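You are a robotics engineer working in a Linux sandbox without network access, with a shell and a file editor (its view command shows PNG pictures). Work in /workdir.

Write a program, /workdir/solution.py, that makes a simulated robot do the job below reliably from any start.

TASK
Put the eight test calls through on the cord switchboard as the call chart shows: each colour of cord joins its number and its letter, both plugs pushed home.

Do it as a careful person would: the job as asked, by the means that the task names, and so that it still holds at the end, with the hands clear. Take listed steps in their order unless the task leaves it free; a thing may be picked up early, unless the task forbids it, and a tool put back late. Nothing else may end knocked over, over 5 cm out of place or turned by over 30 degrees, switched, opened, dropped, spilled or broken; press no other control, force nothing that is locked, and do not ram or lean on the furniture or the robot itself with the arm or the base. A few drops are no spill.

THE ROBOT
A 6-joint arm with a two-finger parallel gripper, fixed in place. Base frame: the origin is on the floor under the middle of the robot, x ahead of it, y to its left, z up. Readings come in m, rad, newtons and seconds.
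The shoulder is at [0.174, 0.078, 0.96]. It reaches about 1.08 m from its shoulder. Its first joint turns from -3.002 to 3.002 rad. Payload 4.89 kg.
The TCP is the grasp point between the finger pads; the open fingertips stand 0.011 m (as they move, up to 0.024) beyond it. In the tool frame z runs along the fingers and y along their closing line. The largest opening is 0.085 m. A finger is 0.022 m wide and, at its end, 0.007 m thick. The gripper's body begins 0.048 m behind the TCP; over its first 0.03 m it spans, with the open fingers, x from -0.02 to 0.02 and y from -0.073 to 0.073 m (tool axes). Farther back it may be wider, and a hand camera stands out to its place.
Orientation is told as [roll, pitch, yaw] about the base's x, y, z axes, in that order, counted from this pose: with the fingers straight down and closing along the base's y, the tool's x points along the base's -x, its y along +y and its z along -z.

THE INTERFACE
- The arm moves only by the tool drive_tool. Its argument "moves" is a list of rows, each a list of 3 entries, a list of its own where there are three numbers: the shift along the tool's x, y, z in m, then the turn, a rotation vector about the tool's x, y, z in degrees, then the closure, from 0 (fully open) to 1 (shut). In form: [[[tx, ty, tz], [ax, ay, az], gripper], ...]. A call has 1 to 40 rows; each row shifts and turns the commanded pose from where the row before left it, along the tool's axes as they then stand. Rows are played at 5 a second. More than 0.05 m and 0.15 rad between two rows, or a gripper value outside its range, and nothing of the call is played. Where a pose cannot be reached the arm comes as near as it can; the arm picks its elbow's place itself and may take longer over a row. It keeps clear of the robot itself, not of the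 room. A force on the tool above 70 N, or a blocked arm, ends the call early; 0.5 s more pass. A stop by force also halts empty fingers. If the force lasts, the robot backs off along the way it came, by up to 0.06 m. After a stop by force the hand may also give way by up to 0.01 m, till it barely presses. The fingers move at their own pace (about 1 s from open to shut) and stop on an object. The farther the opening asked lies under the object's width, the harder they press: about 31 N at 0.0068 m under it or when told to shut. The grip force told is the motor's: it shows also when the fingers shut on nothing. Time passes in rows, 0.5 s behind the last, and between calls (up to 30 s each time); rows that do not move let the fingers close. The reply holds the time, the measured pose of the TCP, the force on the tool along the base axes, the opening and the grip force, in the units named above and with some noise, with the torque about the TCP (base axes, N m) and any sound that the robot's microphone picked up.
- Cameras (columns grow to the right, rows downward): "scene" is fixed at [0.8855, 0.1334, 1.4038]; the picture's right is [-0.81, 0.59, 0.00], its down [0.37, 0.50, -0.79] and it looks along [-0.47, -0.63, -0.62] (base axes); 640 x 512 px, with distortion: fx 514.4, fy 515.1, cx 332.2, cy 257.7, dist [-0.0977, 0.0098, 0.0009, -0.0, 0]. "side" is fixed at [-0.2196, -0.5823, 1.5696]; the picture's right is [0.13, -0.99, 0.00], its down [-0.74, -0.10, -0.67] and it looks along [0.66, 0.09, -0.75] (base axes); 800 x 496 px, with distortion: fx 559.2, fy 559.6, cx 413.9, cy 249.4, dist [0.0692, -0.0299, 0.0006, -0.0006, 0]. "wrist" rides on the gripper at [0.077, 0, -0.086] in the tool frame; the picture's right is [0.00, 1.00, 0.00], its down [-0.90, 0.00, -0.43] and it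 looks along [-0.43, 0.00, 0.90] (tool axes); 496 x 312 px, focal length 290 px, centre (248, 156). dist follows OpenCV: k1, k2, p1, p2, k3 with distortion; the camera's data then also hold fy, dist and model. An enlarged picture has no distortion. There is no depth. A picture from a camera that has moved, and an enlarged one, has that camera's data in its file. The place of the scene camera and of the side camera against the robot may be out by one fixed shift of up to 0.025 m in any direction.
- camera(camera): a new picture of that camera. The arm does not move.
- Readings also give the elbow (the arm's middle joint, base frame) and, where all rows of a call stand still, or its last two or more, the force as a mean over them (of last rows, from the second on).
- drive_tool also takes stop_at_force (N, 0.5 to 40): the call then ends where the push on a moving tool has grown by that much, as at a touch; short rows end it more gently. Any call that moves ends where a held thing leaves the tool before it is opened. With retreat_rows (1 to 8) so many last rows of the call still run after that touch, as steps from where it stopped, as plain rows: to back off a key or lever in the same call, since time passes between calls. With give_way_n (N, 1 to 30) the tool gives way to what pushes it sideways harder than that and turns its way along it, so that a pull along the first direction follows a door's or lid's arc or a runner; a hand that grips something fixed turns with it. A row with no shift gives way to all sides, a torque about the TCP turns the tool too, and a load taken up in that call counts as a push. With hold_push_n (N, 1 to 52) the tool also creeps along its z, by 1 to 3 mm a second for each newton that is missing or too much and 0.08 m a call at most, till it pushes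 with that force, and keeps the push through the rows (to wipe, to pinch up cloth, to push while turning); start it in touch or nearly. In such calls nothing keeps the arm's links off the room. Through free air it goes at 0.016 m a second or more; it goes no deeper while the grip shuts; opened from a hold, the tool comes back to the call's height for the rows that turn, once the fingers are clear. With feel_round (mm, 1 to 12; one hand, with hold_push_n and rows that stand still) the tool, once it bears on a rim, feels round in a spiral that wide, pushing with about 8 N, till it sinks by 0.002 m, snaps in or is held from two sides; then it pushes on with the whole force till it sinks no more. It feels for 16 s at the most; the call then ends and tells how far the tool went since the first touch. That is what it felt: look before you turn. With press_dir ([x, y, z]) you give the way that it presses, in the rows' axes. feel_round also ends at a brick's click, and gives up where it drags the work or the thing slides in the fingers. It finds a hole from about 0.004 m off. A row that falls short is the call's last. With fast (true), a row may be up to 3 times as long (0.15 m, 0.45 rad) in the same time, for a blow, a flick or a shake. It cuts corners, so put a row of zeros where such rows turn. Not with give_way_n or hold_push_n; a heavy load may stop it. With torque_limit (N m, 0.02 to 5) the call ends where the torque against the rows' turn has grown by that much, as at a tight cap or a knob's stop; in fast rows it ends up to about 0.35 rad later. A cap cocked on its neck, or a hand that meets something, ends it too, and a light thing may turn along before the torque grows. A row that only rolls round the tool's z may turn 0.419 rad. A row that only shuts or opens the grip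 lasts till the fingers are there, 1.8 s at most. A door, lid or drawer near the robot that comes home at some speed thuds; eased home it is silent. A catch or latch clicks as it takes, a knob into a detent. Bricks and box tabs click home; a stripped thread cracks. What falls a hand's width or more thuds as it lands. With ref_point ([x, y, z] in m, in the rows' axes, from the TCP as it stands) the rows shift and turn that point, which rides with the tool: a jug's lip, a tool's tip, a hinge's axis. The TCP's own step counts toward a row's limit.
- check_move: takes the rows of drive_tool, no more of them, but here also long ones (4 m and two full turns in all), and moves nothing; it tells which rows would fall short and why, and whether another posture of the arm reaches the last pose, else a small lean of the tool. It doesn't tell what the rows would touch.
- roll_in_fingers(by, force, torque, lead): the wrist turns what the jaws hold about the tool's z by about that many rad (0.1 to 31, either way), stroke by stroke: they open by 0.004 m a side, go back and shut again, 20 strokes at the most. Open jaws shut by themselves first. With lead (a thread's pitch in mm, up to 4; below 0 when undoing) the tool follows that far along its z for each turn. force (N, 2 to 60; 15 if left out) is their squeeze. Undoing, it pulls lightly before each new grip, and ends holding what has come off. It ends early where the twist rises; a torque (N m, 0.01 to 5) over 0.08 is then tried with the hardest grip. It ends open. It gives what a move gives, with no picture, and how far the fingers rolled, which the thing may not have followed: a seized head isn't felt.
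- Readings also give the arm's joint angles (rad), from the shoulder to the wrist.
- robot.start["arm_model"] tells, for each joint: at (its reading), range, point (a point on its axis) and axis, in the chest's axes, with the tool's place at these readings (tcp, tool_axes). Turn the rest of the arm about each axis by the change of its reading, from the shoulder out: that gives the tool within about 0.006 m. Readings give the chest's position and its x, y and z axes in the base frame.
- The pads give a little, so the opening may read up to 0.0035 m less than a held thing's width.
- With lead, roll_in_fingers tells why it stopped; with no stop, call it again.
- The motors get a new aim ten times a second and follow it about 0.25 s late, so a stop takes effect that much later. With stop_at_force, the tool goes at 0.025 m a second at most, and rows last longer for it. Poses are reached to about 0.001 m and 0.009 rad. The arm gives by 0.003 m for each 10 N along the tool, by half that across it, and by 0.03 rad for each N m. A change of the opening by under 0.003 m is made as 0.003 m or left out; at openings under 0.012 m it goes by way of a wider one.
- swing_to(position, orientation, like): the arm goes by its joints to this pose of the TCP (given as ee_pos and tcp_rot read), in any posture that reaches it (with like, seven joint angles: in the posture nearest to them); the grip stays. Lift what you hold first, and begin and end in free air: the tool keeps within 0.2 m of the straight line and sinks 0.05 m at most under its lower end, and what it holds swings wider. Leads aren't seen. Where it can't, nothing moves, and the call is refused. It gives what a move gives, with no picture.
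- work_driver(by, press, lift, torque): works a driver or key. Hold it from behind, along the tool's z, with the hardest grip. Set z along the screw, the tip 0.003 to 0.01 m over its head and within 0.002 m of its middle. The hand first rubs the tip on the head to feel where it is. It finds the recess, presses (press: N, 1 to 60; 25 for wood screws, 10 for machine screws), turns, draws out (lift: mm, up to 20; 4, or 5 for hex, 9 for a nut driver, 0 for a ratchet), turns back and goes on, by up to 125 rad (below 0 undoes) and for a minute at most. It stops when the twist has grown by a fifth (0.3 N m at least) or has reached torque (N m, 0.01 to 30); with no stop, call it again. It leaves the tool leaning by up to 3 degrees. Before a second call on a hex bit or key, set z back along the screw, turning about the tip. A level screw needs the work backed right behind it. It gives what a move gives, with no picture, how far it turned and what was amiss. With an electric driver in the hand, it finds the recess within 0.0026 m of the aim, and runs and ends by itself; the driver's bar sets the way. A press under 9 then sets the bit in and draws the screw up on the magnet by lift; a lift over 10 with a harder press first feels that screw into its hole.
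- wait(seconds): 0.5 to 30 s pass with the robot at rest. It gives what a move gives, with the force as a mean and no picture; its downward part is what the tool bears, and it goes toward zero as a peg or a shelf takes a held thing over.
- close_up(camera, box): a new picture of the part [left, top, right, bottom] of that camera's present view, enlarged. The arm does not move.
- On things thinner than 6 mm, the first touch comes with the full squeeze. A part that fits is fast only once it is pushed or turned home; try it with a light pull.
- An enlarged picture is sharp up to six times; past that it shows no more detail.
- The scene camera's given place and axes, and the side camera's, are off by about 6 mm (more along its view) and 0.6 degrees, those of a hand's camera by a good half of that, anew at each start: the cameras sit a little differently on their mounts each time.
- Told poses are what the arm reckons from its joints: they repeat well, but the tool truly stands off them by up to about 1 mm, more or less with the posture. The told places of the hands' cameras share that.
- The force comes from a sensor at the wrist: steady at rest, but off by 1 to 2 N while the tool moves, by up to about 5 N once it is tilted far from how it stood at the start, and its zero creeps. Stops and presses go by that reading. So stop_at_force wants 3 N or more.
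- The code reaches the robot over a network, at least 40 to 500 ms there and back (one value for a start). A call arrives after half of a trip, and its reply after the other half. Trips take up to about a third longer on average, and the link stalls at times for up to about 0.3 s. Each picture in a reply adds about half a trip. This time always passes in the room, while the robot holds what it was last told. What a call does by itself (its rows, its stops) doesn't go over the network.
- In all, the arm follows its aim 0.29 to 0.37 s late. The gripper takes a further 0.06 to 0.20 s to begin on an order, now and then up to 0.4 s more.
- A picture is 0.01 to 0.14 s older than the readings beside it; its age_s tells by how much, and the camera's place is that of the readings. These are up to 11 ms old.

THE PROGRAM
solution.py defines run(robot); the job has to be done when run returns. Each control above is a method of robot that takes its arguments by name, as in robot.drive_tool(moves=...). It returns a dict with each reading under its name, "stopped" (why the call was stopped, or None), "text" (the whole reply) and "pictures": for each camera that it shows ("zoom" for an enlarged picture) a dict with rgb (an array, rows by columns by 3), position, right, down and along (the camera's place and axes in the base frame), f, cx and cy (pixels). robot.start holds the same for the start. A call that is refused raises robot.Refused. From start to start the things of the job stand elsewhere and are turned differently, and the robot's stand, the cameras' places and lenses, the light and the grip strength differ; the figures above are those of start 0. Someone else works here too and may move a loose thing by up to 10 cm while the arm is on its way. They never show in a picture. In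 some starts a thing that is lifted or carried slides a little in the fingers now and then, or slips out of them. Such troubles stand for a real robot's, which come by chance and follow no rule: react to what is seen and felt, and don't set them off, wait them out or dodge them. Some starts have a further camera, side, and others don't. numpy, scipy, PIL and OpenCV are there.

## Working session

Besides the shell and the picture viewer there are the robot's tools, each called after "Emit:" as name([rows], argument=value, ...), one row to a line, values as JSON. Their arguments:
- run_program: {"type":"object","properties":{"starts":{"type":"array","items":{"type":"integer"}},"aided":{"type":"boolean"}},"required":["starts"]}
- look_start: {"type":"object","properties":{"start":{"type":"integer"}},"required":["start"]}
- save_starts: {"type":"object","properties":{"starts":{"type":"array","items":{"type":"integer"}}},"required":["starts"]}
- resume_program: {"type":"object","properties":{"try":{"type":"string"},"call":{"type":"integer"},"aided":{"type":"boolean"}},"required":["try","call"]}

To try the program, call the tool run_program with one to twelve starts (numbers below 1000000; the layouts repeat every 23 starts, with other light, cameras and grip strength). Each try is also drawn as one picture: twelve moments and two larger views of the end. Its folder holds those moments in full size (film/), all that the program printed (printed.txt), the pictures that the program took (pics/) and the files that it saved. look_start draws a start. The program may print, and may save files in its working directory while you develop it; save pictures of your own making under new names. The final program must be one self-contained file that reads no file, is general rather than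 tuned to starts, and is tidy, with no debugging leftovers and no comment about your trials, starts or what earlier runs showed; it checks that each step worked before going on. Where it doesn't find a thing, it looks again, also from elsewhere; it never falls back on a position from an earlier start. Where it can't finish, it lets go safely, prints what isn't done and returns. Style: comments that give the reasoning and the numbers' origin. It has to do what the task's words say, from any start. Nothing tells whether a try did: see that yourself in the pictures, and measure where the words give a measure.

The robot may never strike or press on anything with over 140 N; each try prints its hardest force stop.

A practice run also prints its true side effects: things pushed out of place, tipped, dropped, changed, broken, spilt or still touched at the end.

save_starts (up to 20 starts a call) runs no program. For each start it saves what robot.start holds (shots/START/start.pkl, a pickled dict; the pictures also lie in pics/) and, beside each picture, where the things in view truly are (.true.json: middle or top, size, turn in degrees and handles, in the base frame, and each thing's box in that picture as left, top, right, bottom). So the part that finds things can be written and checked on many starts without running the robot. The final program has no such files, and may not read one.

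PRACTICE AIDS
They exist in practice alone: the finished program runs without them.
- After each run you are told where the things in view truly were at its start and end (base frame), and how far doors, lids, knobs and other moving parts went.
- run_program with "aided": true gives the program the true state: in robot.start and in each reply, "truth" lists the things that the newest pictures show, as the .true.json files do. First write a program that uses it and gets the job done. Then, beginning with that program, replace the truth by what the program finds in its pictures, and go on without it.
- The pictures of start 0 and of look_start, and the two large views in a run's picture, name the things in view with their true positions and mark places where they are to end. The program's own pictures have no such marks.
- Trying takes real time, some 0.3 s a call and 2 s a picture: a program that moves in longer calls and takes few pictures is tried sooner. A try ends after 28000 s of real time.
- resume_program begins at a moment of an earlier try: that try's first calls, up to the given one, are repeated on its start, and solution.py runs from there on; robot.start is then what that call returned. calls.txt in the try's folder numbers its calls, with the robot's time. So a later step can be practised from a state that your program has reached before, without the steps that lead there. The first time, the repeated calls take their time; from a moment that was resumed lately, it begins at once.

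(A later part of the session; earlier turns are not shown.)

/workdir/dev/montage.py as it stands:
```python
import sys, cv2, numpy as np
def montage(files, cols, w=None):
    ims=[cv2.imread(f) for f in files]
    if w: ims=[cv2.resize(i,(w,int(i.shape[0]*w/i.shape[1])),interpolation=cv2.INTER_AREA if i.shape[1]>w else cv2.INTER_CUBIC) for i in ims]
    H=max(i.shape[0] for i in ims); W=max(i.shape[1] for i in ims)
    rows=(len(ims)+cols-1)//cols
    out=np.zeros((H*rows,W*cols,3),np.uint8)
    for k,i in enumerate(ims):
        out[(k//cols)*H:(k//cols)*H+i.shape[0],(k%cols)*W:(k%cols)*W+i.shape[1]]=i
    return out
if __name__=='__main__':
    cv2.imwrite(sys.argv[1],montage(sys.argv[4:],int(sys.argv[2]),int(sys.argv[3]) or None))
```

Emit:
run_program(starts=[0], aided=true)

```text
start 0: the program ran to its end; ended at 11 s after 16 calls; force stops 0; side effects: none; picture: runs/003_start0/film.png
truly, at the start (base frame, m): red patch cord middle [0.185, -0.786, 0.743]; red patch plug middle [0.265, -0.692, 0.747], turned -51.0 degrees; red patch plug middle [0.293, -0.726, 0.747], turned 130.0 degrees; blue patch cord middle [0.791, -0.313, 0.743]; blue patch plug middle [0.687, -0.381, 0.747], turned 133.0 degrees; blue patch plug middle [0.717, -0.413, 0.747], turned 134.0 degrees; yellow patch cord middle [0.311, -0.925, 0.743]; yellow patch plug middle [0.372, -0.816, 0.747], turned 141.0 degrees; yellow patch plug middle [0.406, -0.844, 0.747], turned -39.0 degrees; green patch cord middle [0.669, -0.201, 0.743]; green patch plug middle [0.568, -0.272, 0.747], turned -45.0 degrees; green patch plug middle [0.599, -0.303, 0.747], turned 135.0 degrees; white patch cord middle [0.845, -0.373, 0.743]; white patch plug middle [0.773, -0.474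, 0.747], turned -26.0 degrees; white patch plug middle [0.813, -0.493, 0.747], turned 155.0 degrees; orange patch cord middle [0.259, -0.847, 0.743]
truly, at the end (base frame, m): red patch cord middle [0.185, -0.786, 0.743]; red patch plug middle [0.265, -0.692, 0.747], turned -51.0 degrees; red patch plug middle [0.293, -0.726, 0.747], turned 130.0 degrees; blue patch cord middle [0.791, -0.313, 0.743]; blue patch plug middle [0.687, -0.381, 0.747], turned 133.0 degrees; blue patch plug middle [0.717, -0.413, 0.747], turned 134.0 degrees; yellow patch cord middle [0.311, -0.925, 0.743]; yellow patch plug middle [0.372, -0.816, 0.747], turned 141.0 degrees; yellow patch plug middle [0.406, -0.844, 0.747], turned -39.0 degrees; green patch cord middle [0.669, -0.201, 0.743]; green patch plug middle [0.568, -0.272, 0.747], turned -45.0 degrees; green patch plug middle [0.599, -0.303, 0.747], turned 135.0 degrees; white patch cord middle [0.845, -0.373, 0.743]; white patch plug middle [0.773, -0.474, 0.747], turned -26.0 degrees; white patch plug middle [0.813, -0.493, 0.747], turned 155.0 degrees; orange patch cord middle [0.259, -0.847, 0.743]
3, -0.58, 0.9] 1.1300089359283447 [] t: 5.6
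ee_pos: [0.53, -0.5792, 0.8995]
tcp_rot: [-0.002, 0.447, -0.787]
wrist_force: [0.0, -0.6, -0.6]
moment: [0.11, 0.02, -0.01]
width: 0.0853
gripper_force: 0.0
joint angles: [-1.035, 1.0, 0.0, 0.648, 1.213, 1.679, -0.223]
elbow: [0.249, -0.3039, 1.19]
joints allow a turn about the tool's z of: [3.142, -2.793]
chest position: [-0.0, 0.0002, 0.9601]
chest axes: [[1.0, 0.0, 0.0], [0.0, 1.0, 0.0], [0.0, 0.0, 1.0]]
cam wrist None 0.6390457153320312 {'wrist': ((312, 496, 3), 290.0, 248.0, 156.0)} taken ['stopped', 'text', 'taken', 'truth', 'pictures']
cam wrist [124, 78, 372, 234] 0.5342593193054199 {'zoom': ((312, 496, 3), 580.0, 248.0, 156.0)} 2.00 times; it has an f, cx and cy of its own ['stopped', 'text', '2.00 times; it has an f, cx and cy of its own', 'truth', 'pictures']
go [0.62, -0.36, 0.88] 2.2295494079589844 [] t: 9.2
ee_pos: [0.6192, -0.3613, 0.8811]
tcp_rot: [0.007, 0.438, -0.782]
wrist_force: [0.0, -0.8, -0.9]
moment: [0.15, 0.03, -0.02]
width: 0.0853
gripper_force: 0.0
joint angles: [-0.778, 0.759, 0.0, 1.138, 1.459, 1.564, 0.003]
elbow: [0.2731, -0.2011, 1.2679]
joints allow a turn about the tool's z of: [2.967, -2.967]
chest position: [-0.0, 0.0002, 0.9601]
chest axes: [[1.0, 0.0, 0.0], [0.0, 1.0, 0.0], [0.0, 0.0, 1.0]]
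cam wrist None 0.4062950611114502 {'wrist': ((312, 496, 3), 290.0, 248.0, 156.0)} taken ['stopped', 'text', 'taken', 'truth', 'pictures']
cam wrist [124, 78, 372, 234] 0.39121174812316895 {'zoom': ((312, 496, 3), 580.0, 248.0, 156.0)} 2.00 times; it has an f, cx and cy of its own ['stopped', 'text', '2.00 times; it has an f, cx and cy of its own', 'truth', 'pictures']
cam scene [0, 70, 320, 326] 0.7633745670318604 {'zoom': ((512, 640, 3), 967.8, 662.9, 376.4)} 1.88 times; it has an f, cx and cy of its own ['stopped', 'text', '1.88 times; it has an f, cx and cy of its own', 'truth', 'pictures']
cam scene [190, 180, 370, 340] 0.8377277851104736 {'zoom': ((512, 640, 3), 1632.0, 487.7, 248.7)} 3.17 times; it has an f, cx and cy of its own ['stopped', 'text', '3.17 times; it has an f, cx and cy of its own', 'truth', 'pictures']
cam scene [200, 330, 300, 400] 0.6778678894042969 {'zoom': ((512, 640, 3), 3235.8, 842.9, -424.6)} 6.29 times; it has an f, cx and cy of its own ['stopped', 'text', '6.29 times; it has an f, cx and cy of its own', 'truth', 'pictures']
cam scene None 1.348820686340332 {'scene': ((512, 640, 3), 514.4, 332.2, 257.7)} taken ['stopped', 'text', 'taken', 'truth', 'pictures']
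```

```bash
cd /workdir; ls -R runs/003_start0 | head -80; ls; head -60 runs/003_start0/printed.txt; cat runs/003_start0/calls.txt | cut -c1-200
```

```text
runs/003_start0:
calls.txt
film
film.png
log.pkl
pics
printed.txt
solution.py

runs/003_start0/film:
00_0s.png
01_0s.png
02_6s.png
03_6s.png
04_6s.png
05_11s.png
06_11s.png
07_11s.png
08_11s.png
09_11s.png
10_11s.png
11_11s.png

runs/003_start0/pics:
000_scene.json
000_scene.png
000_side.json
000_side.png
000_wrist.json
000_wrist.png
002_wrist.json
002_wrist.png
003_zoom.json
003_zoom.png
004_zoom.json
004_zoom.png
005_zoom.json
005_zoom.png
006_zoom.json
006_zoom.png
009_wrist.json
009_wrist.png
010_zoom.json
010_zoom.png
012_wrist.json
012_wrist.png
013_zoom.json
013_zoom.png
014_zoom.json
014_zoom.png
015_zoom.json
015_zoom.png
016_zoom.json
016_zoom.png
018_scene.json
018_scene.png
dev
pics
runs
shots
solution.py
start0
go [0.5, -0.55, 1.05] 1.510648488998413 [] t: 2.2
ee_pos: [0.5003, -0.55, 1.0502]
tcp_rot: [-0.005, 0.447, -0.789]
wrist_force: [-0.1, -0.6, -0.7]
moment: [0.12, 0.02, -0.02]
width: 0.0853
gripper_force: 0.1
joint angles: [-1.047, 0.855, 0.0, 0.531, 0.955, 1.688, -0.234]
elbow: [0.227, -0.2741, 1.2389]
joints allow a turn about the tool's z of: [3.142, -2.793]
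chest position: [-0.0, 0.0001, 0.9601]
chest axes: [[1.0, -0.0001, 0.0], [0.0001, 1.0, 0.0], [0.0, 0.0, 1.0]]
cam wrist None 0.4154062271118164 {'wrist': ((312, 496, 3), 290.0, 248.0, 156.0)} taken ['stopped', 'text', 'taken', 'truth', 'pictures']
cam wrist [124, 78, 372, 234] 0.5761003494262695 {'zoom': ((312, 496, 3), 580.0, 248.0, 156.0)} 2.00 times; it has an f, cx and cy of its own ['stopped', 'text', '2.00 times; it has an f, cx and cy of its own', 'truth', 'pictures']
cam wrist [207, 130, 289, 182] 0.5285184383392334 {'zoom': ((312, 496, 3), 1740.1, 248.0, 156.0)} 6.00 times; it has an f, cx and cy of its own ['stopped', 'text', '6.00 times; it has an f, cx and cy of its own', 'truth', 'pictures']
cam wrist [0, 0, 496, 312] 0.508521556854248 {'zoom': ((312, 496, 3), 290.0, 248.0, 156.0)} 1.00 times; it has an f, cx and cy of its own ['stopped', 'text', '1.00 times; it has an f, cx and cy of its own', 'truth', 'pictures']
cam wrist [200, 50, 260, 250] 0.42092156410217285 {'zoom': ((312, 496, 3), 452.4, 276.1, 165.4)} 1.56 times; it has an f, cx and cy of its own ['stopped', 'text', '1.56 times; it has an f, cx and cy of its own', 'truth', 'pictures']
go [0.53, -0.58, 0.9] 1.1300089359283447 [] t: 5.6
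ee_pos: [0.53, -0.5792, 0.8995]
tcp_rot: [-0.002, 0.447, -0.787]
wrist_force: [0.0, -0.6, -0.6]
moment: [0.11, 0.02, -0.01]
width: 0.0853
gripper_force: 0.0
joint angles: [-1.035, 1.0, 0.0, 0.648, 1.213, 1.679, -0.223]
elbow: [0.249, -0.3039, 1.19]
joints allow a turn about the tool's z of: [3.142, -2.793]
chest position: [-0.0, 0.0002, 0.9601]
chest axes: [[1.0, 0.0, 0.0], [0.0, 1.0, 0.0], [0.0, 0.0, 1.0]]
cam wrist None 0.6390457153320312 {'wrist': ((312, 496, 3), 290.0, 248.0, 156.0)} taken ['stopped', 'text', 'taken', 'truth', 'pictures']
cam wrist [124, 78, 372, 234] 0.5342593193054199 {'zoom': ((312, 496, 3), 580.0, 248.0, 156.0)} 2.00 times; it has an f, cx and cy of its own ['stopped', 'text', '2.00 times; it has an f, cx and cy of its own', 'truth', 'pictures']
go [0.62, -0.36, 0.88] 2.2295494079589844 [] t: 9.2
ee_pos: [0.6192, -0.3613, 0.8811]
tcp_rot: [0.007, 0.438, -0.782]
wrist_force: [0.0, -0.8, -0.9]
moment: [0.15, 0.03, -0.02]
width: 0.0853
gripper_force: 0.0
joint angles: [-0.778, 0.759, 0.0, 1.138, 1.459, 1.564, 0.003]
elbow: [0.2731, -0.2011, 1.2679]
joints allow a turn about the tool's z of: [2.967, -2.967]
chest position: [-0.0, 0.0002, 0.9601]
chest axes: [[1.0, 0.0, 0.0], [0.0, 1.0, 0.0], [0.0, 0.0, 1.0]]
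cam wrist None 0.4062950611114502 {'wrist': ((312, 496, 3), 290.0, 248.0, 156.0)} taken ['stopped', 'text', 'taken', 'truth', 'pictures']
cam wrist [124, 78, 372, 234] 0.39121174812316895 {'zoom': ((312, 496, 3), 580.0, 248.0, 156.0)} 2.00 times; it has an f, cx and cy of its own ['stopped', 'text', '2.00 times; it has an f, cx and cy of its own', 'truth', 'pictures']
cam scene [0, 70, 320, 326] 0.7633745670318604 {'zoom': ((512, 640, 3), 967.8, 662.9, 376.4)} 1.88 times; it has an f, cx and cy of its own ['stopped', 'text', '1.88 times; it has an f, cx and cy of its own', 'truth', 'pictures']
cam scene [190, 180, 370, 340] 0.8377277851104736 {'zoom': ((512, 640, 3), 1632.0, 487.7, 248.7)} 3.17 times; it has an f, cx and cy of its own ['stopped', 'text', '3.17 times; it has an f, cx and cy of its own', 'truth', 'pictures']
cam scene [200, 330, 300, 400] 0.6778678894042969 {'zoom': ((512, 640, 3), 3235.8, 842.9, -424.6)} 6.29 times; it has an f, cx and cy of its own ['stopped', 'text', '6.29 times; it has an f, cx and cy of its own', 'truth', 'pictures']
cam scene None 1.348820686340332 {'scene': ((512, 640, 3), 514.4, 332.2, 257.7)} taken ['stopped', 'text', 'taken', 'truth', 'pictures']
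1 2.2 s drive_tool
2 2.4 s camera
3 2.8 s close_up
4 3.1 s close_up
5 3.4 s close_up
6 3.8 s close_up
7 5.6 s drive_tool
8 5.8 s camera
9 6.1 s close_up
10 9.2 s drive_tool
11 9.5 s camera
12 9.8 s close_up
13 10.1 s close_up
14 10.4 s close_up
15 10.8 s close_up
16 11.1 s camera
```

View /workdir/runs/003_start0/film.png

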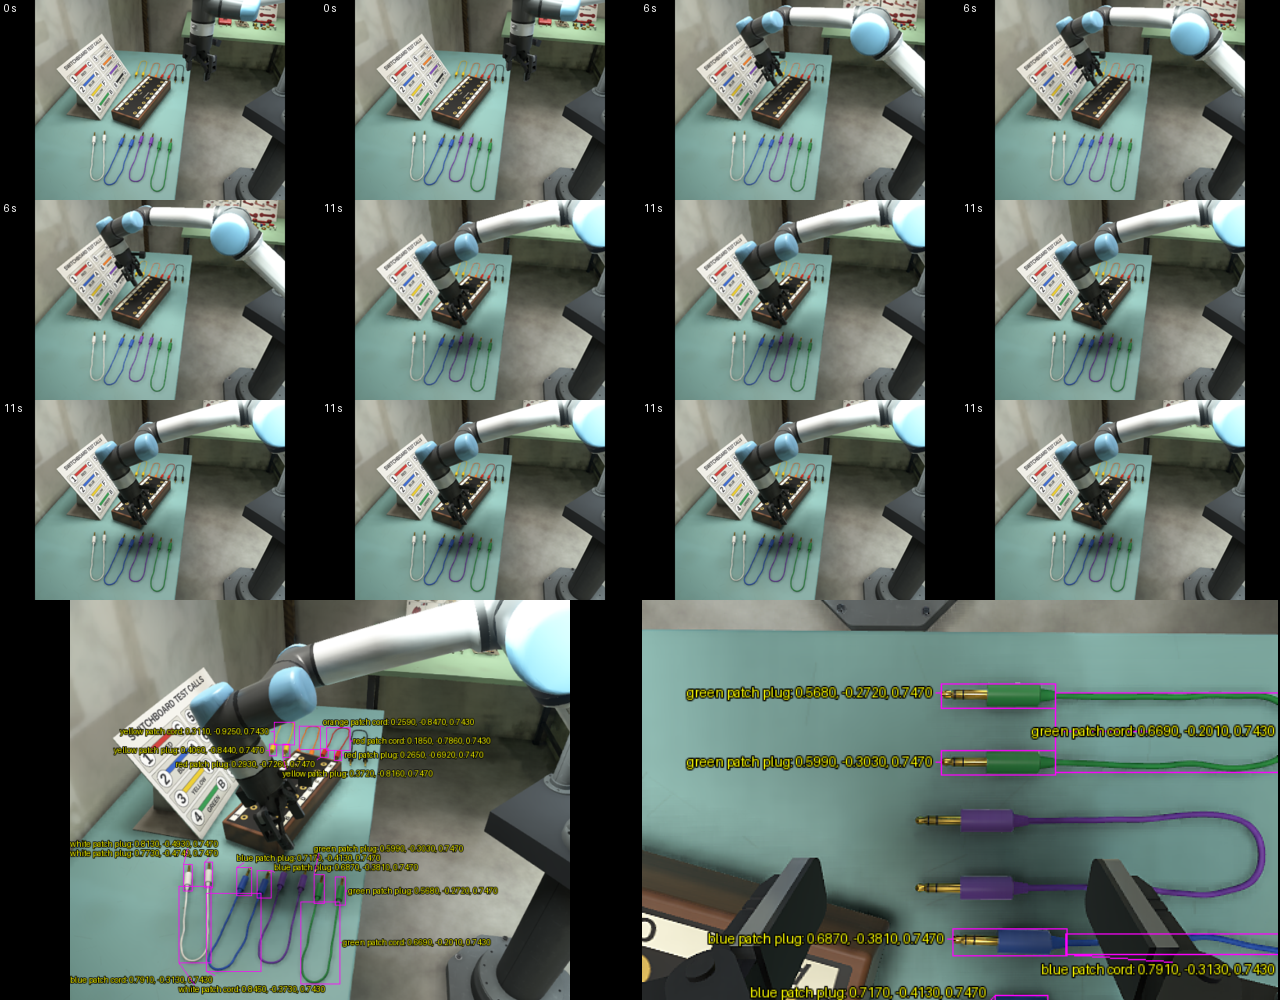

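```bash
cd /workdir; P=runs/003_start0/pics; python3 dev/montage.py dev/m1.png 3 640 $P/002_wrist.png $P/003_zoom.png $P/004_zoom.png $P/009_wrist.png $P/010_zoom.png $P/013_zoom.png $P/014_zoom.png $P/015_zoom.png $P/016_zoom.png
```

```text
(no output)
```

View /workdir/dev/m1.png

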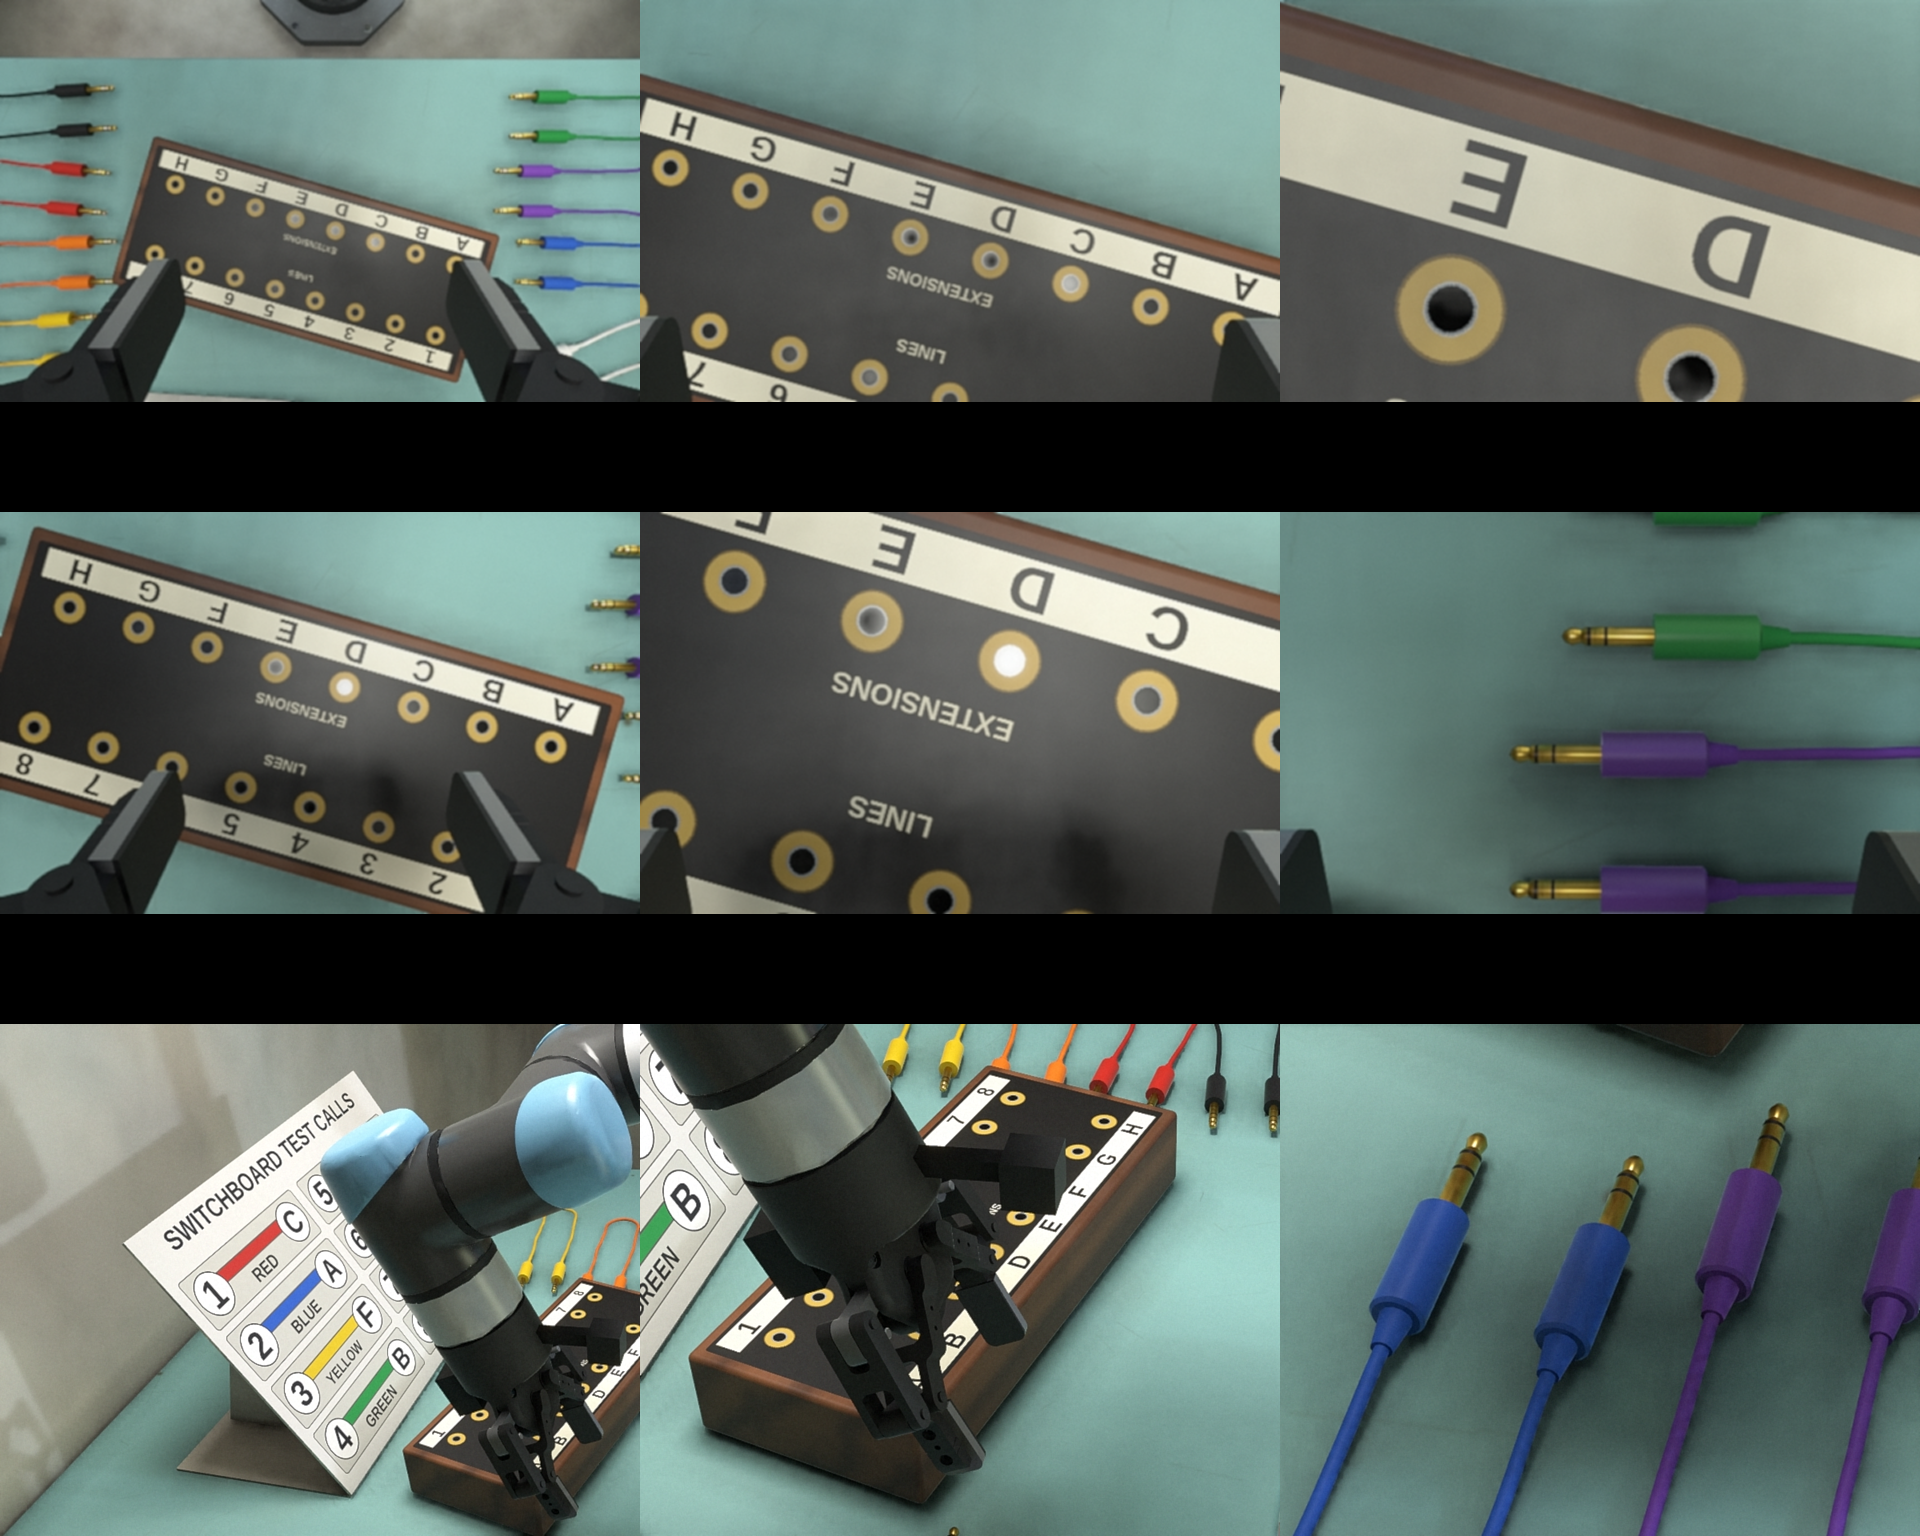

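```bash
cd /workdir; cat > dev/geo.py <<'E'
import numpy as np, cv2, json
def load(path):
    d=json.load(open(path+'.json')); 
    for k in('position','right','down','along'): d[k]=np.array(d[k])
    d['rgb']=cv2.imread(path+'.png')[:,:,::-1].copy(); return d
def axes(p): return np.c_[p['right'],p['down'],p['along']]
def ray(p,uv):
    uv=np.atleast_2d(np.array(uv,float))
    n=np.c_[(uv[:,0]-p['cx'])/p['f'],(uv[:,1]-p['cy'])/p.get('fy',p['f'])]
    if 'dist' in p: n=cv2.undistortPoints(n.reshape(-1,1,2),np.eye(3),np.array(p['dist'],float)).reshape(-1,2)
    return np.c_[n,np.ones(len(n))]@axes(p).T
def onz(p,uv,z):
    d=ray(p,uv); return p['position']+d*((z-p['position'][2])/d[:,2])[:,None]
def tri(obs):
    A=np.zeros((3,3));b=np.zeros(3)
    for p,uv in obs:
        d=ray(p,uv)[0];d/=np.linalg.norm(d);M=np.eye(3)-np.outer(d,d);A+=M;b+=M@p['position']
    return np.linalg.solve(A,b)
def proj(p,X):
    c=(np.atleast_2d(X)-p['position'])@axes(p)
    n=c[:,:2]/c[:,2:]
    if 'dist' in p:
        n=cv2.projectPoints(np.c_[n,np.ones(len(n))],np.zeros(3),np.zeros(3),np.eye(3),np.array(p['dist'],float))[0].reshape(-1,2)
    return n*[p['f'],p.get('fy',p['f'])]+[p['cx'],p['cy']]
E
cd dev; python3 - <<'E'
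from geo import *
np.set_printoptions(precision=4,suppress=True)
P='../runs/003_start0/pics/'
a=load(P+'002_wrist');b=load(P+'009_wrist')
s=496/640
print(tri([(a,np.array([175,184])*s),(b,np.array([69,607-512])*s)]))
print(tri([(a,np.array([415,253])*s),(b,np.array([481,727-512])*s)]))
z=0.785
print(onz(b,np.array([[69,95],[550,235],[34,215],[448,335],[36,14],[626,184],[500,0]])*s,z))
print(onz(a,np.array([[157,136],[500,235],[459,382],[115,281]])*s,z))
E
cd ..; cat > solution.py <<'E'
import time, pickle
import numpy as np
from scipy.spatial.transform import Rotation as Rot
R0=np.diag([-1.,1.,-1.])
def pose(r): return np.array(r['ee_pos']), Rot.from_euler('xyz',r['tcp_rot']).as_matrix()@R0
def rows_to(p0,Ra,p1,Rb,g,step=0.045,ang=0.14):
    rv=Rot.from_matrix(Ra.T@Rb).as_rotvec()
    n=int(max(1,np.ceil(np.linalg.norm(p1-p0)/step),np.ceil(np.linalg.norm(rv)/ang)))
    rows=[];R=Ra
    for i in range(n):
        rows.append([list(map(float,R.T@(p1-p0)/n)),list(map(float,np.degrees(rv/n))),g])
        R=R@Rot.from_rotvec(rv/n).as_matrix()
    return rows
def tool_R(yaw,tilt):
    a=np.array([np.cos(yaw),np.sin(yaw),0]);Z=np.array([0,0,1.])
    z=-Z*np.cos(tilt)+a*np.sin(tilt);x=a*np.cos(tilt)+Z*np.sin(tilt)
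    return np.c_[x,np.cross(z,x),z]
def run(robot):
    log=[]
    r=robot.start
    cmd=list(pose(r))
    def go(p,R,g=0.,**k):
        nonlocal r
        t=time.time()
        r=robot.drive_tool(moves=rows_to(cmd[0],cmd[1],np.array(p),R,g),**k)
        cmd[0],cmd[1]=np.array(p),R
        print('go',p,Rot.from_matrix(R@R0).as_euler('xyz').round(3),round(time.time()-t,1),r['t'],r['ee_pos'],r['tcp_rot'],r['width'],r['stopped'])
        log.append(r)
    def wait():
        r=robot.wait(seconds=0.5)
        print('wait',r['t'],r['ee_pos'],r['tcp_rot'],r['width'],r['stopped'])
    def cam(c,box=None):
        q=robot.camera(camera=c) if box is None else robot.close_up(camera=c,box=box)
        log.append(q)
    def zoom(c,X,half):
        p=robot.start['pictures'][c]
        v=(np.array(X)-p['position'])@np.c_[p['right'],p['down'],p['along']]
        u=v[:2]/v[2]*p['f']+[p['cx'],p['cy']];h=half/v[2]*p['f']
        cam(c,[int(u[0]-h),int(u[1]-h),int(u[0]+h),int(u[1]+h)])
    sc=robot.start['pictures']['scene']
    # tool y along the view of the scene camera
    T=np.array([0.55,-0.30,0.95])
    d=T+[0,0,0.08]-sc['position'];d/=np.linalg.norm(d)
    y=-d; z=np.array([0,0,-1.]);z-=y*(z@y);z/=np.linalg.norm(z)
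    R=np.c_[np.cross(y,z),y,z]
    go(T,R);wait();wait()
    zoom('scene',T-R[:,2]*0.11,0.14);zoom('side',T-R[:,2]*0.11,0.14)
    go(T,R,0.83);wait()
    zoom('scene',T-R[:,2]*0.11,0.14);zoom('scene',T-R[:,2]*0.02,0.06);cam('wrist')
    R2=R@Rot.from_euler('z',-90,degrees=True).as_matrix()
    go(T,R2,0.83);wait()
    zoom('scene',T-R[:,2]*0.11,0.14);zoom('scene',T-R[:,2]*0.02,0.06)
    go(T,R2,0.65);wait()
    zoom('scene',T-R[:,2]*0.02,0.06);cam('wrist')
    go(T,R2,1.0);wait();wait()
    zoom('scene',T-R[:,2]*0.02,0.06);cam('wrist')
    pickle.dump(log,open('log.pkl','wb'))
E
```

```text
[ 0.3656 -0.6134  0.8013]
[ 0.5763 -0.4975  0.801 ]
[[ 0.3546 -0.6177  0.785 ]
 [ 0.62   -0.4722  0.785 ]
 [ 0.3908 -0.684   0.785 ]
 [ 0.6191 -0.5585  0.785 ]
 [ 0.3059 -0.5972  0.785 ]
 [ 0.6307 -0.418   0.785 ]
 [ 0.4983 -0.3932  0.785 ]]
[[ 0.3135 -0.596   0.785 ]
 [ 0.6277 -0.4231  0.785 ]
 [ 0.7025 -0.5565  0.785 ]
 [ 0.3867 -0.729   0.785 ]]
```

Emit:
run_program(starts=[0])

```text
start 0: the program ran to its end; ended at 23 s after 23 calls; force stops 0; side effects: none; picture: runs/004_start0/film.png
truly, at the start (base frame, m): red patch cord middle [0.185, -0.786, 0.743]; red patch plug middle [0.265, -0.692, 0.747], turned -51.0 degrees; red patch plug middle [0.293, -0.726, 0.747], turned 130.0 degrees; blue patch cord middle [0.791, -0.313, 0.743]; blue patch plug middle [0.687, -0.381, 0.747], turned 133.0 degrees; blue patch plug middle [0.717, -0.413, 0.747], turned 134.0 degrees; yellow patch cord middle [0.311, -0.925, 0.743]; yellow patch plug middle [0.372, -0.816, 0.747], turned 141.0 degrees; yellow patch plug middle [0.406, -0.844, 0.747], turned -39.0 degrees; green patch cord middle [0.669, -0.201, 0.743]; green patch plug middle [0.568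, -0.272, 0.747], turned -45.0 degrees; green patch plug middle [0.599, -0.303, 0.747], turned 135.0 degrees; white patch cord middle [0.845, -0.373, 0.743]; white patch plug middle [0.773, -0.474, 0.747], turned -26.0 degrees; white patch plug middle [0.813, -0.493, 0.747], turned 155.0 degrees; orange patch cord middle [0.259, -0.847, 0.743]
truly, at the end (base frame, m): red patch cord middle [0.185, -0.786, 0.743]; red patch plug middle [0.265, -0.692, 0.747], turned -51.0 degrees; red patch plug middle [0.293, -0.726, 0.747], turned 130.0 degrees; blue patch cord middle [0.791, -0.313, 0.743]; blue patch plug middle [0.687, -0.381, 0.747], turned 133.0 degrees; blue patch plug middle [0.717, -0.413, 0.747], turned 134.0 degrees; yellow patch cord middle [0.311, -0.925, 0.743]; yellow patch plug middle [0.372, -0.816, 0.747], turned 141.0 degrees; yellow patch plug middle [0.406, -0.844, 0.747], turned -39.0 degrees; green patch cord middle [0.669, -0.201, 0.743]; green patch plug middle [0.568, -0.272, 0.747], turned -45.0 degrees; green patch plug middle [0.599, -0.303, 0.747], turned 135.0 degrees; white patch cord middle [0.845, -0.373, 0.743]; white patch plug middle [0.773, -0.474, 0.747], turned -26.0 degrees; white patch plug middle [0.813, -0.493, 0.747], turned 155.0 degrees; orange patch cord middle [0.259, -0.847, 0.743]
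go [ 0.55 -0.3   0.95] [ 0.599  0.    -0.659] 2.0 2.2 [0.5494, -0.2999, 0.9501] [0.592, 0.003, -0.656] 0.0853 None
wait 3.5 [0.5493, -0.2998, 0.9501] [0.592, 0.002, -0.656] 0.0853 None
wait 4.7 [0.5493, -0.2998, 0.9501] [0.592, 0.002, -0.656] 0.0853 None
go [ 0.55 -0.3   0.95] [ 0.599  0.    -0.659] 1.3 7.2 [0.5498, -0.3002, 0.9502] [0.597, 0.002, -0.656] 0.0149 None
wait 8.4 [0.5497, -0.3002, 0.9502] [0.597, 0.002, -0.656] 0.0149 None
go [ 0.55 -0.3   0.95] [ 0.    -0.599  0.912] 2.0 12.6 [0.5496, -0.3001, 0.95] [0.002, -0.6, 0.915] 0.0149 None
wait 13.8 [0.5496, -0.3, 0.9499] [0.002, -0.6, 0.913] 0.0149 None
go [ 0.55 -0.3   0.95] [ 0.    -0.599  0.912] 1.4 15.9 [0.5496, -0.3, 0.9499] [0.002, -0.6, 0.913] 0.0296 None
wait 17.2 [0.5496, -0.3, 0.9499] [0.002, -0.6, 0.913] 0.0296 None
go [ 0.55 -0.3   0.95] [ 0.    -0.599  0.912] 2.2 19.5 [0.5496, -0.3, 0.9499] [0.002, -0.6, 0.913] 0.0 None
wait 20.7 [0.5496, -0.3, 0.9499] [0.002, -0.6, 0.913] 0.0 None
wait 21.9 [0.5496, -0.3, 0.9499] [0.002, -0.6, 0.913] 0.0 None
```

```bash
cd /workdir; P=runs/004_start0/pics; ls $P/*.png; python3 dev/montage.py dev/m1.png 3 640 $(ls $P/*zoom.png) $(ls $P/*wrist.png | tail -3)
```

```text
runs/004_start0/pics/000_scene.png
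runs/004_start0/pics/000_side.png
runs/004_start0/pics/000_wrist.png
runs/004_start0/pics/004_zoom.png
runs/004_start0/pics/005_zoom.png
runs/004_start0/pics/009_zoom.png
runs/004_start0/pics/010_zoom.png
runs/004_start0/pics/011_wrist.png
runs/004_start0/pics/015_zoom.png
runs/004_start0/pics/016_zoom.png
runs/004_start0/pics/019_zoom.png
runs/004_start0/pics/020_wrist.png
runs/004_start0/pics/025_zoom.png
runs/004_start0/pics/026_wrist.png
```

View /workdir/dev/m1.png

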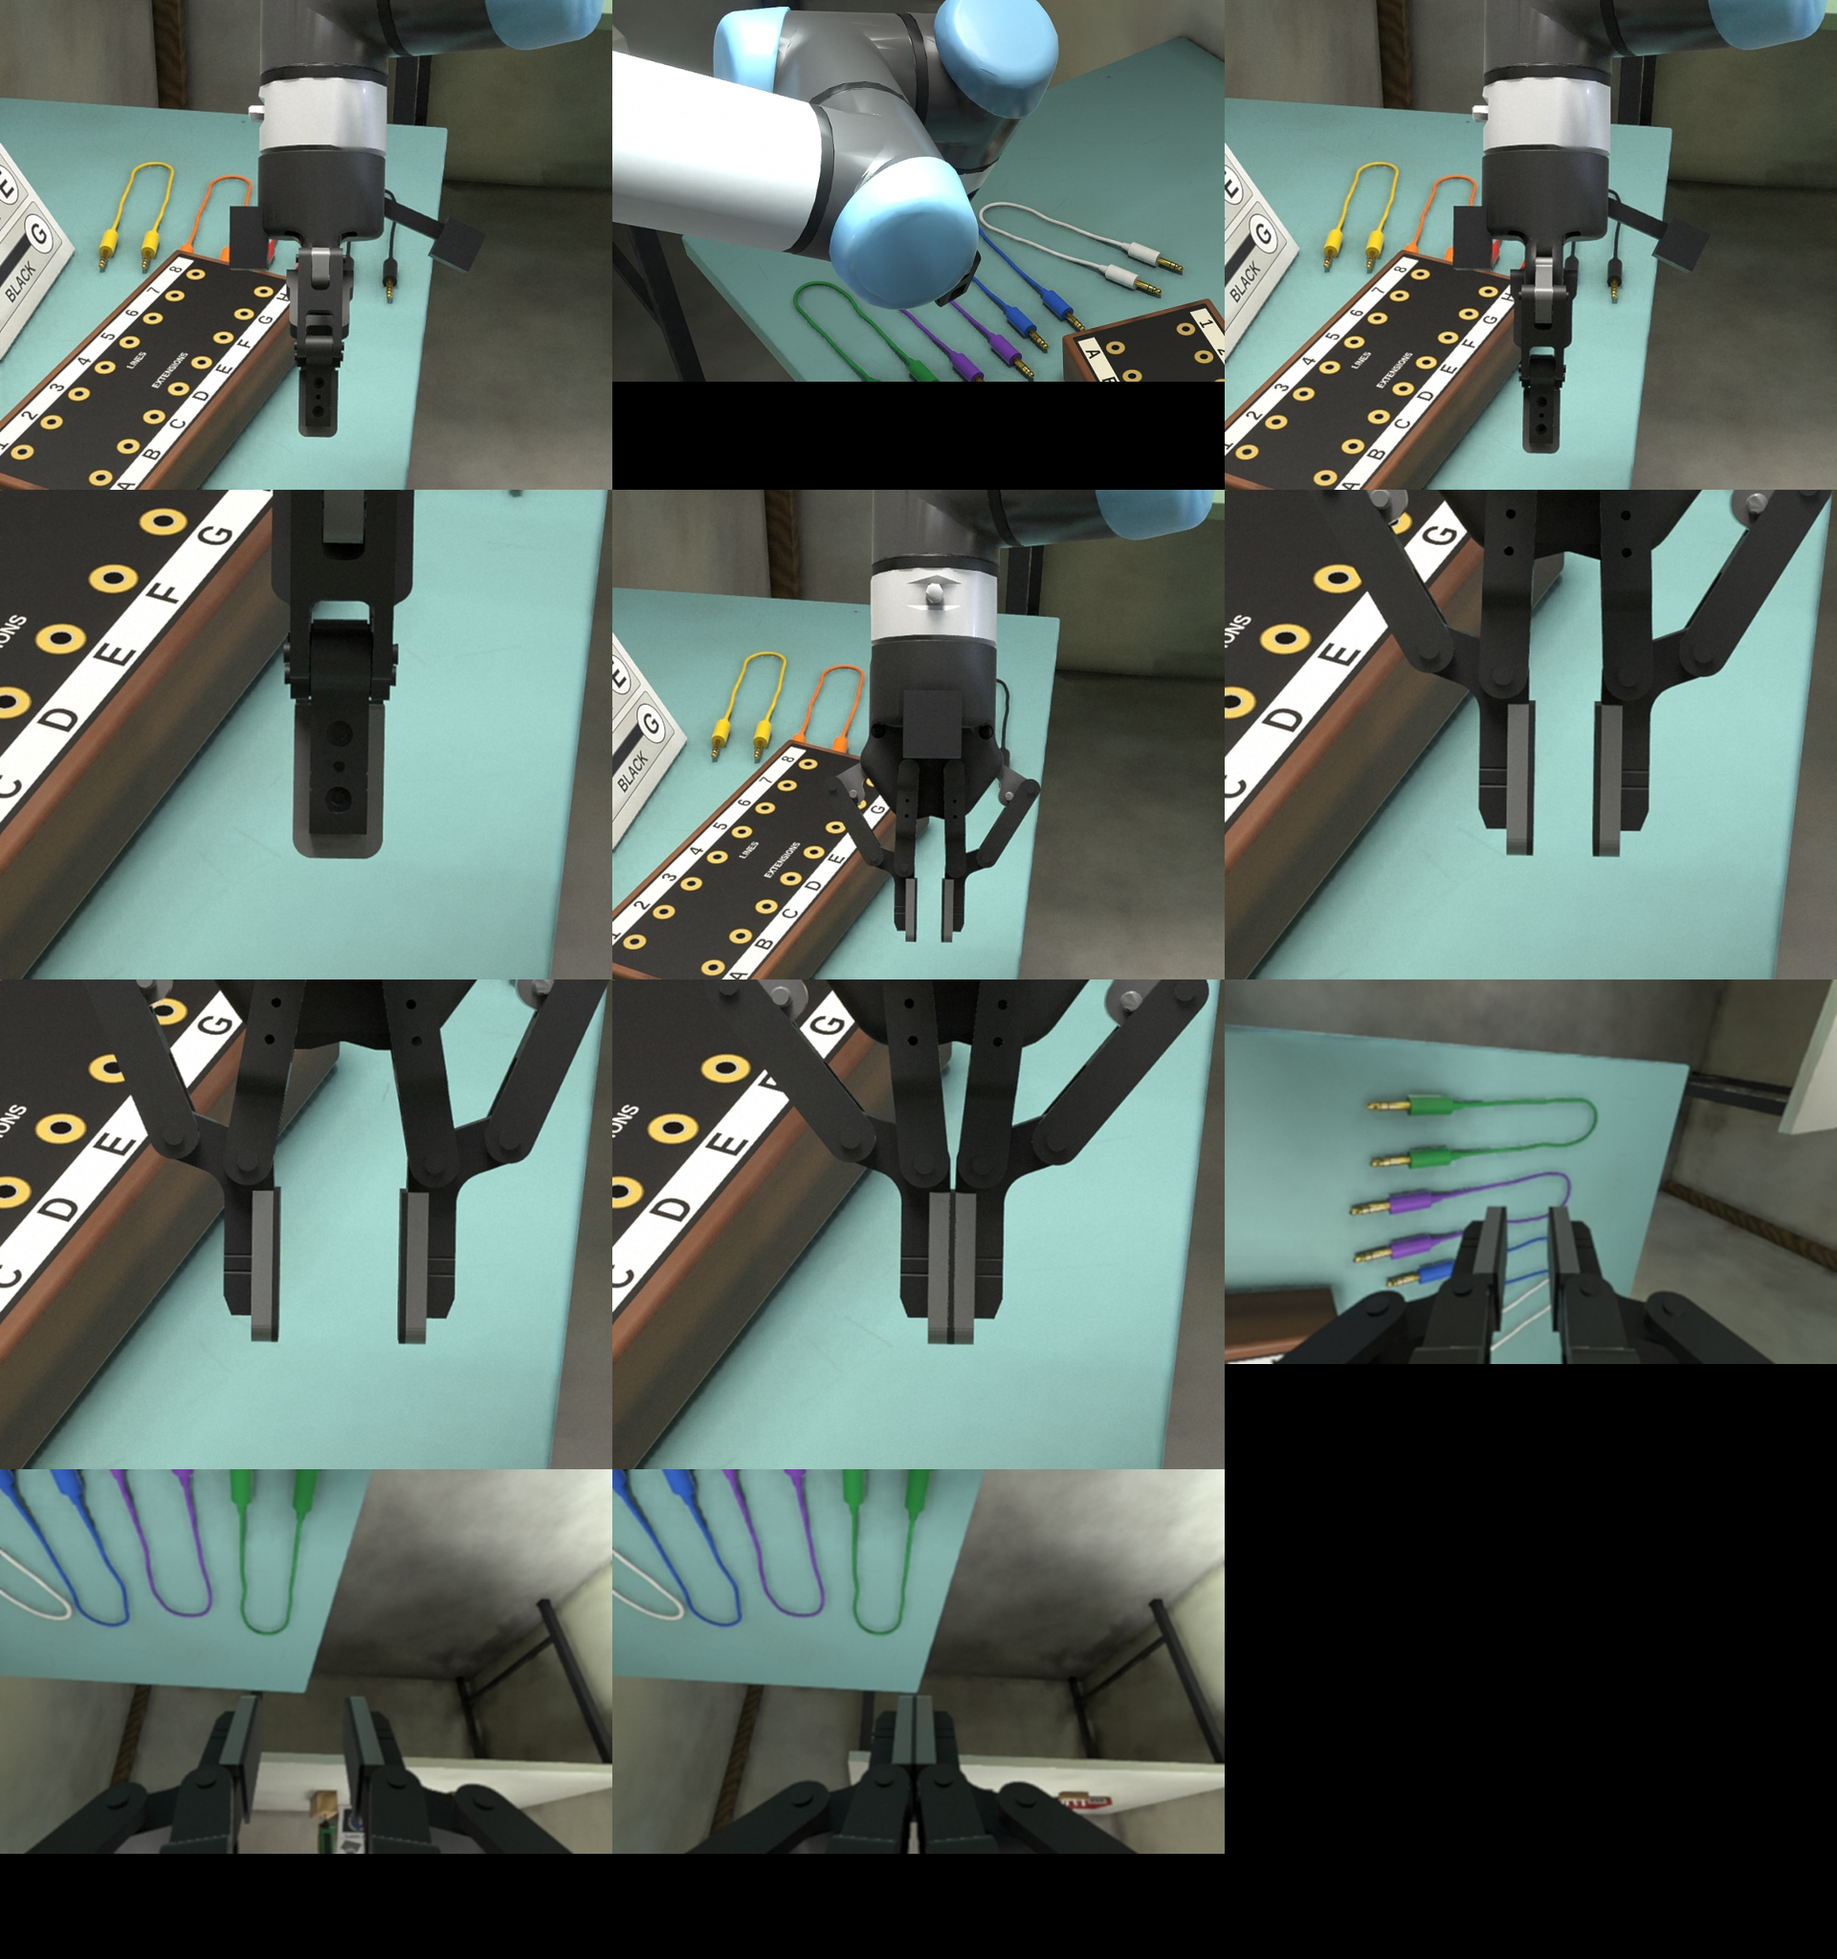

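```bash
mkdir -p /workdir/dev/src; cd /workdir/dev; cat > t1.py <<'E'
import pickle, numpy as np, cv2, sys
from geo import *
def top_view(p,z,x0,y0,res,n,m):
    # rows: -y ; cols: +x
    X,Y=np.meshgrid(x0+res*np.arange(n),y0-res*np.arange(m))
    P=np.c_[X.ravel(),Y.ravel(),np.full(X.size,z)]
    c=(P-p['position'])@axes(p)
    nn=c[:,:2]/np.maximum(c[:,2:],1e-3)
    r2=(nn**2).sum(1)
    if 'dist' in p:
        k1,k2,p1,p2,k3=p['dist'];f=1+r2*(k1+r2*(k2+r2*k3));x,y=nn.T
        nn=np.c_[x*f+2*p1*x*y+p2*(r2+2*x*x),y*f+p1*(r2+2*y*y)+2*p2*x*y]
    uv=nn*[p['f'],p.get('fy',p['f'])]+[p['cx'],p['cy']]
    uv[r2>1.2]=-10
    uv=uv.astype(np.float32).reshape(m,n,2)
    return cv2.remap(p['rgb'],uv[...,0],uv[...,1],cv2.INTER_LINEAR)
ims=[]
for i in range(23):
    s=pickle.load(open(f'../shots/{i}/start.pkl','rb'))
    im=top_view(s['pictures']['side'],0.74,-0.15,0.2,0.0035,400,420)
    cv2.circle(im,(int(0.21/0.0035),int(0.2/0.0035)),4,(255,0,0),-1)
    cv2.circle(im,(int(0.21/0.0035),int(0.2/0.0035)),int(0.85/0.0035),(255,0,0),1)
    cv2.putText(im,str(i),(5,20),0,0.7,(255,255,0),2)
    ims.append(im)
ims.append(ims[0]*0)
out=np.vstack([np.hstack(ims[r*5:r*5+5]+[ims[0]*0]*(5-len(ims[r*5:r*5+5]))) for r in range(5)])
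cv2.imwrite('m1.png',out[:,:,::-1])
E
python3 t1.py
```

```text
(no output)
```

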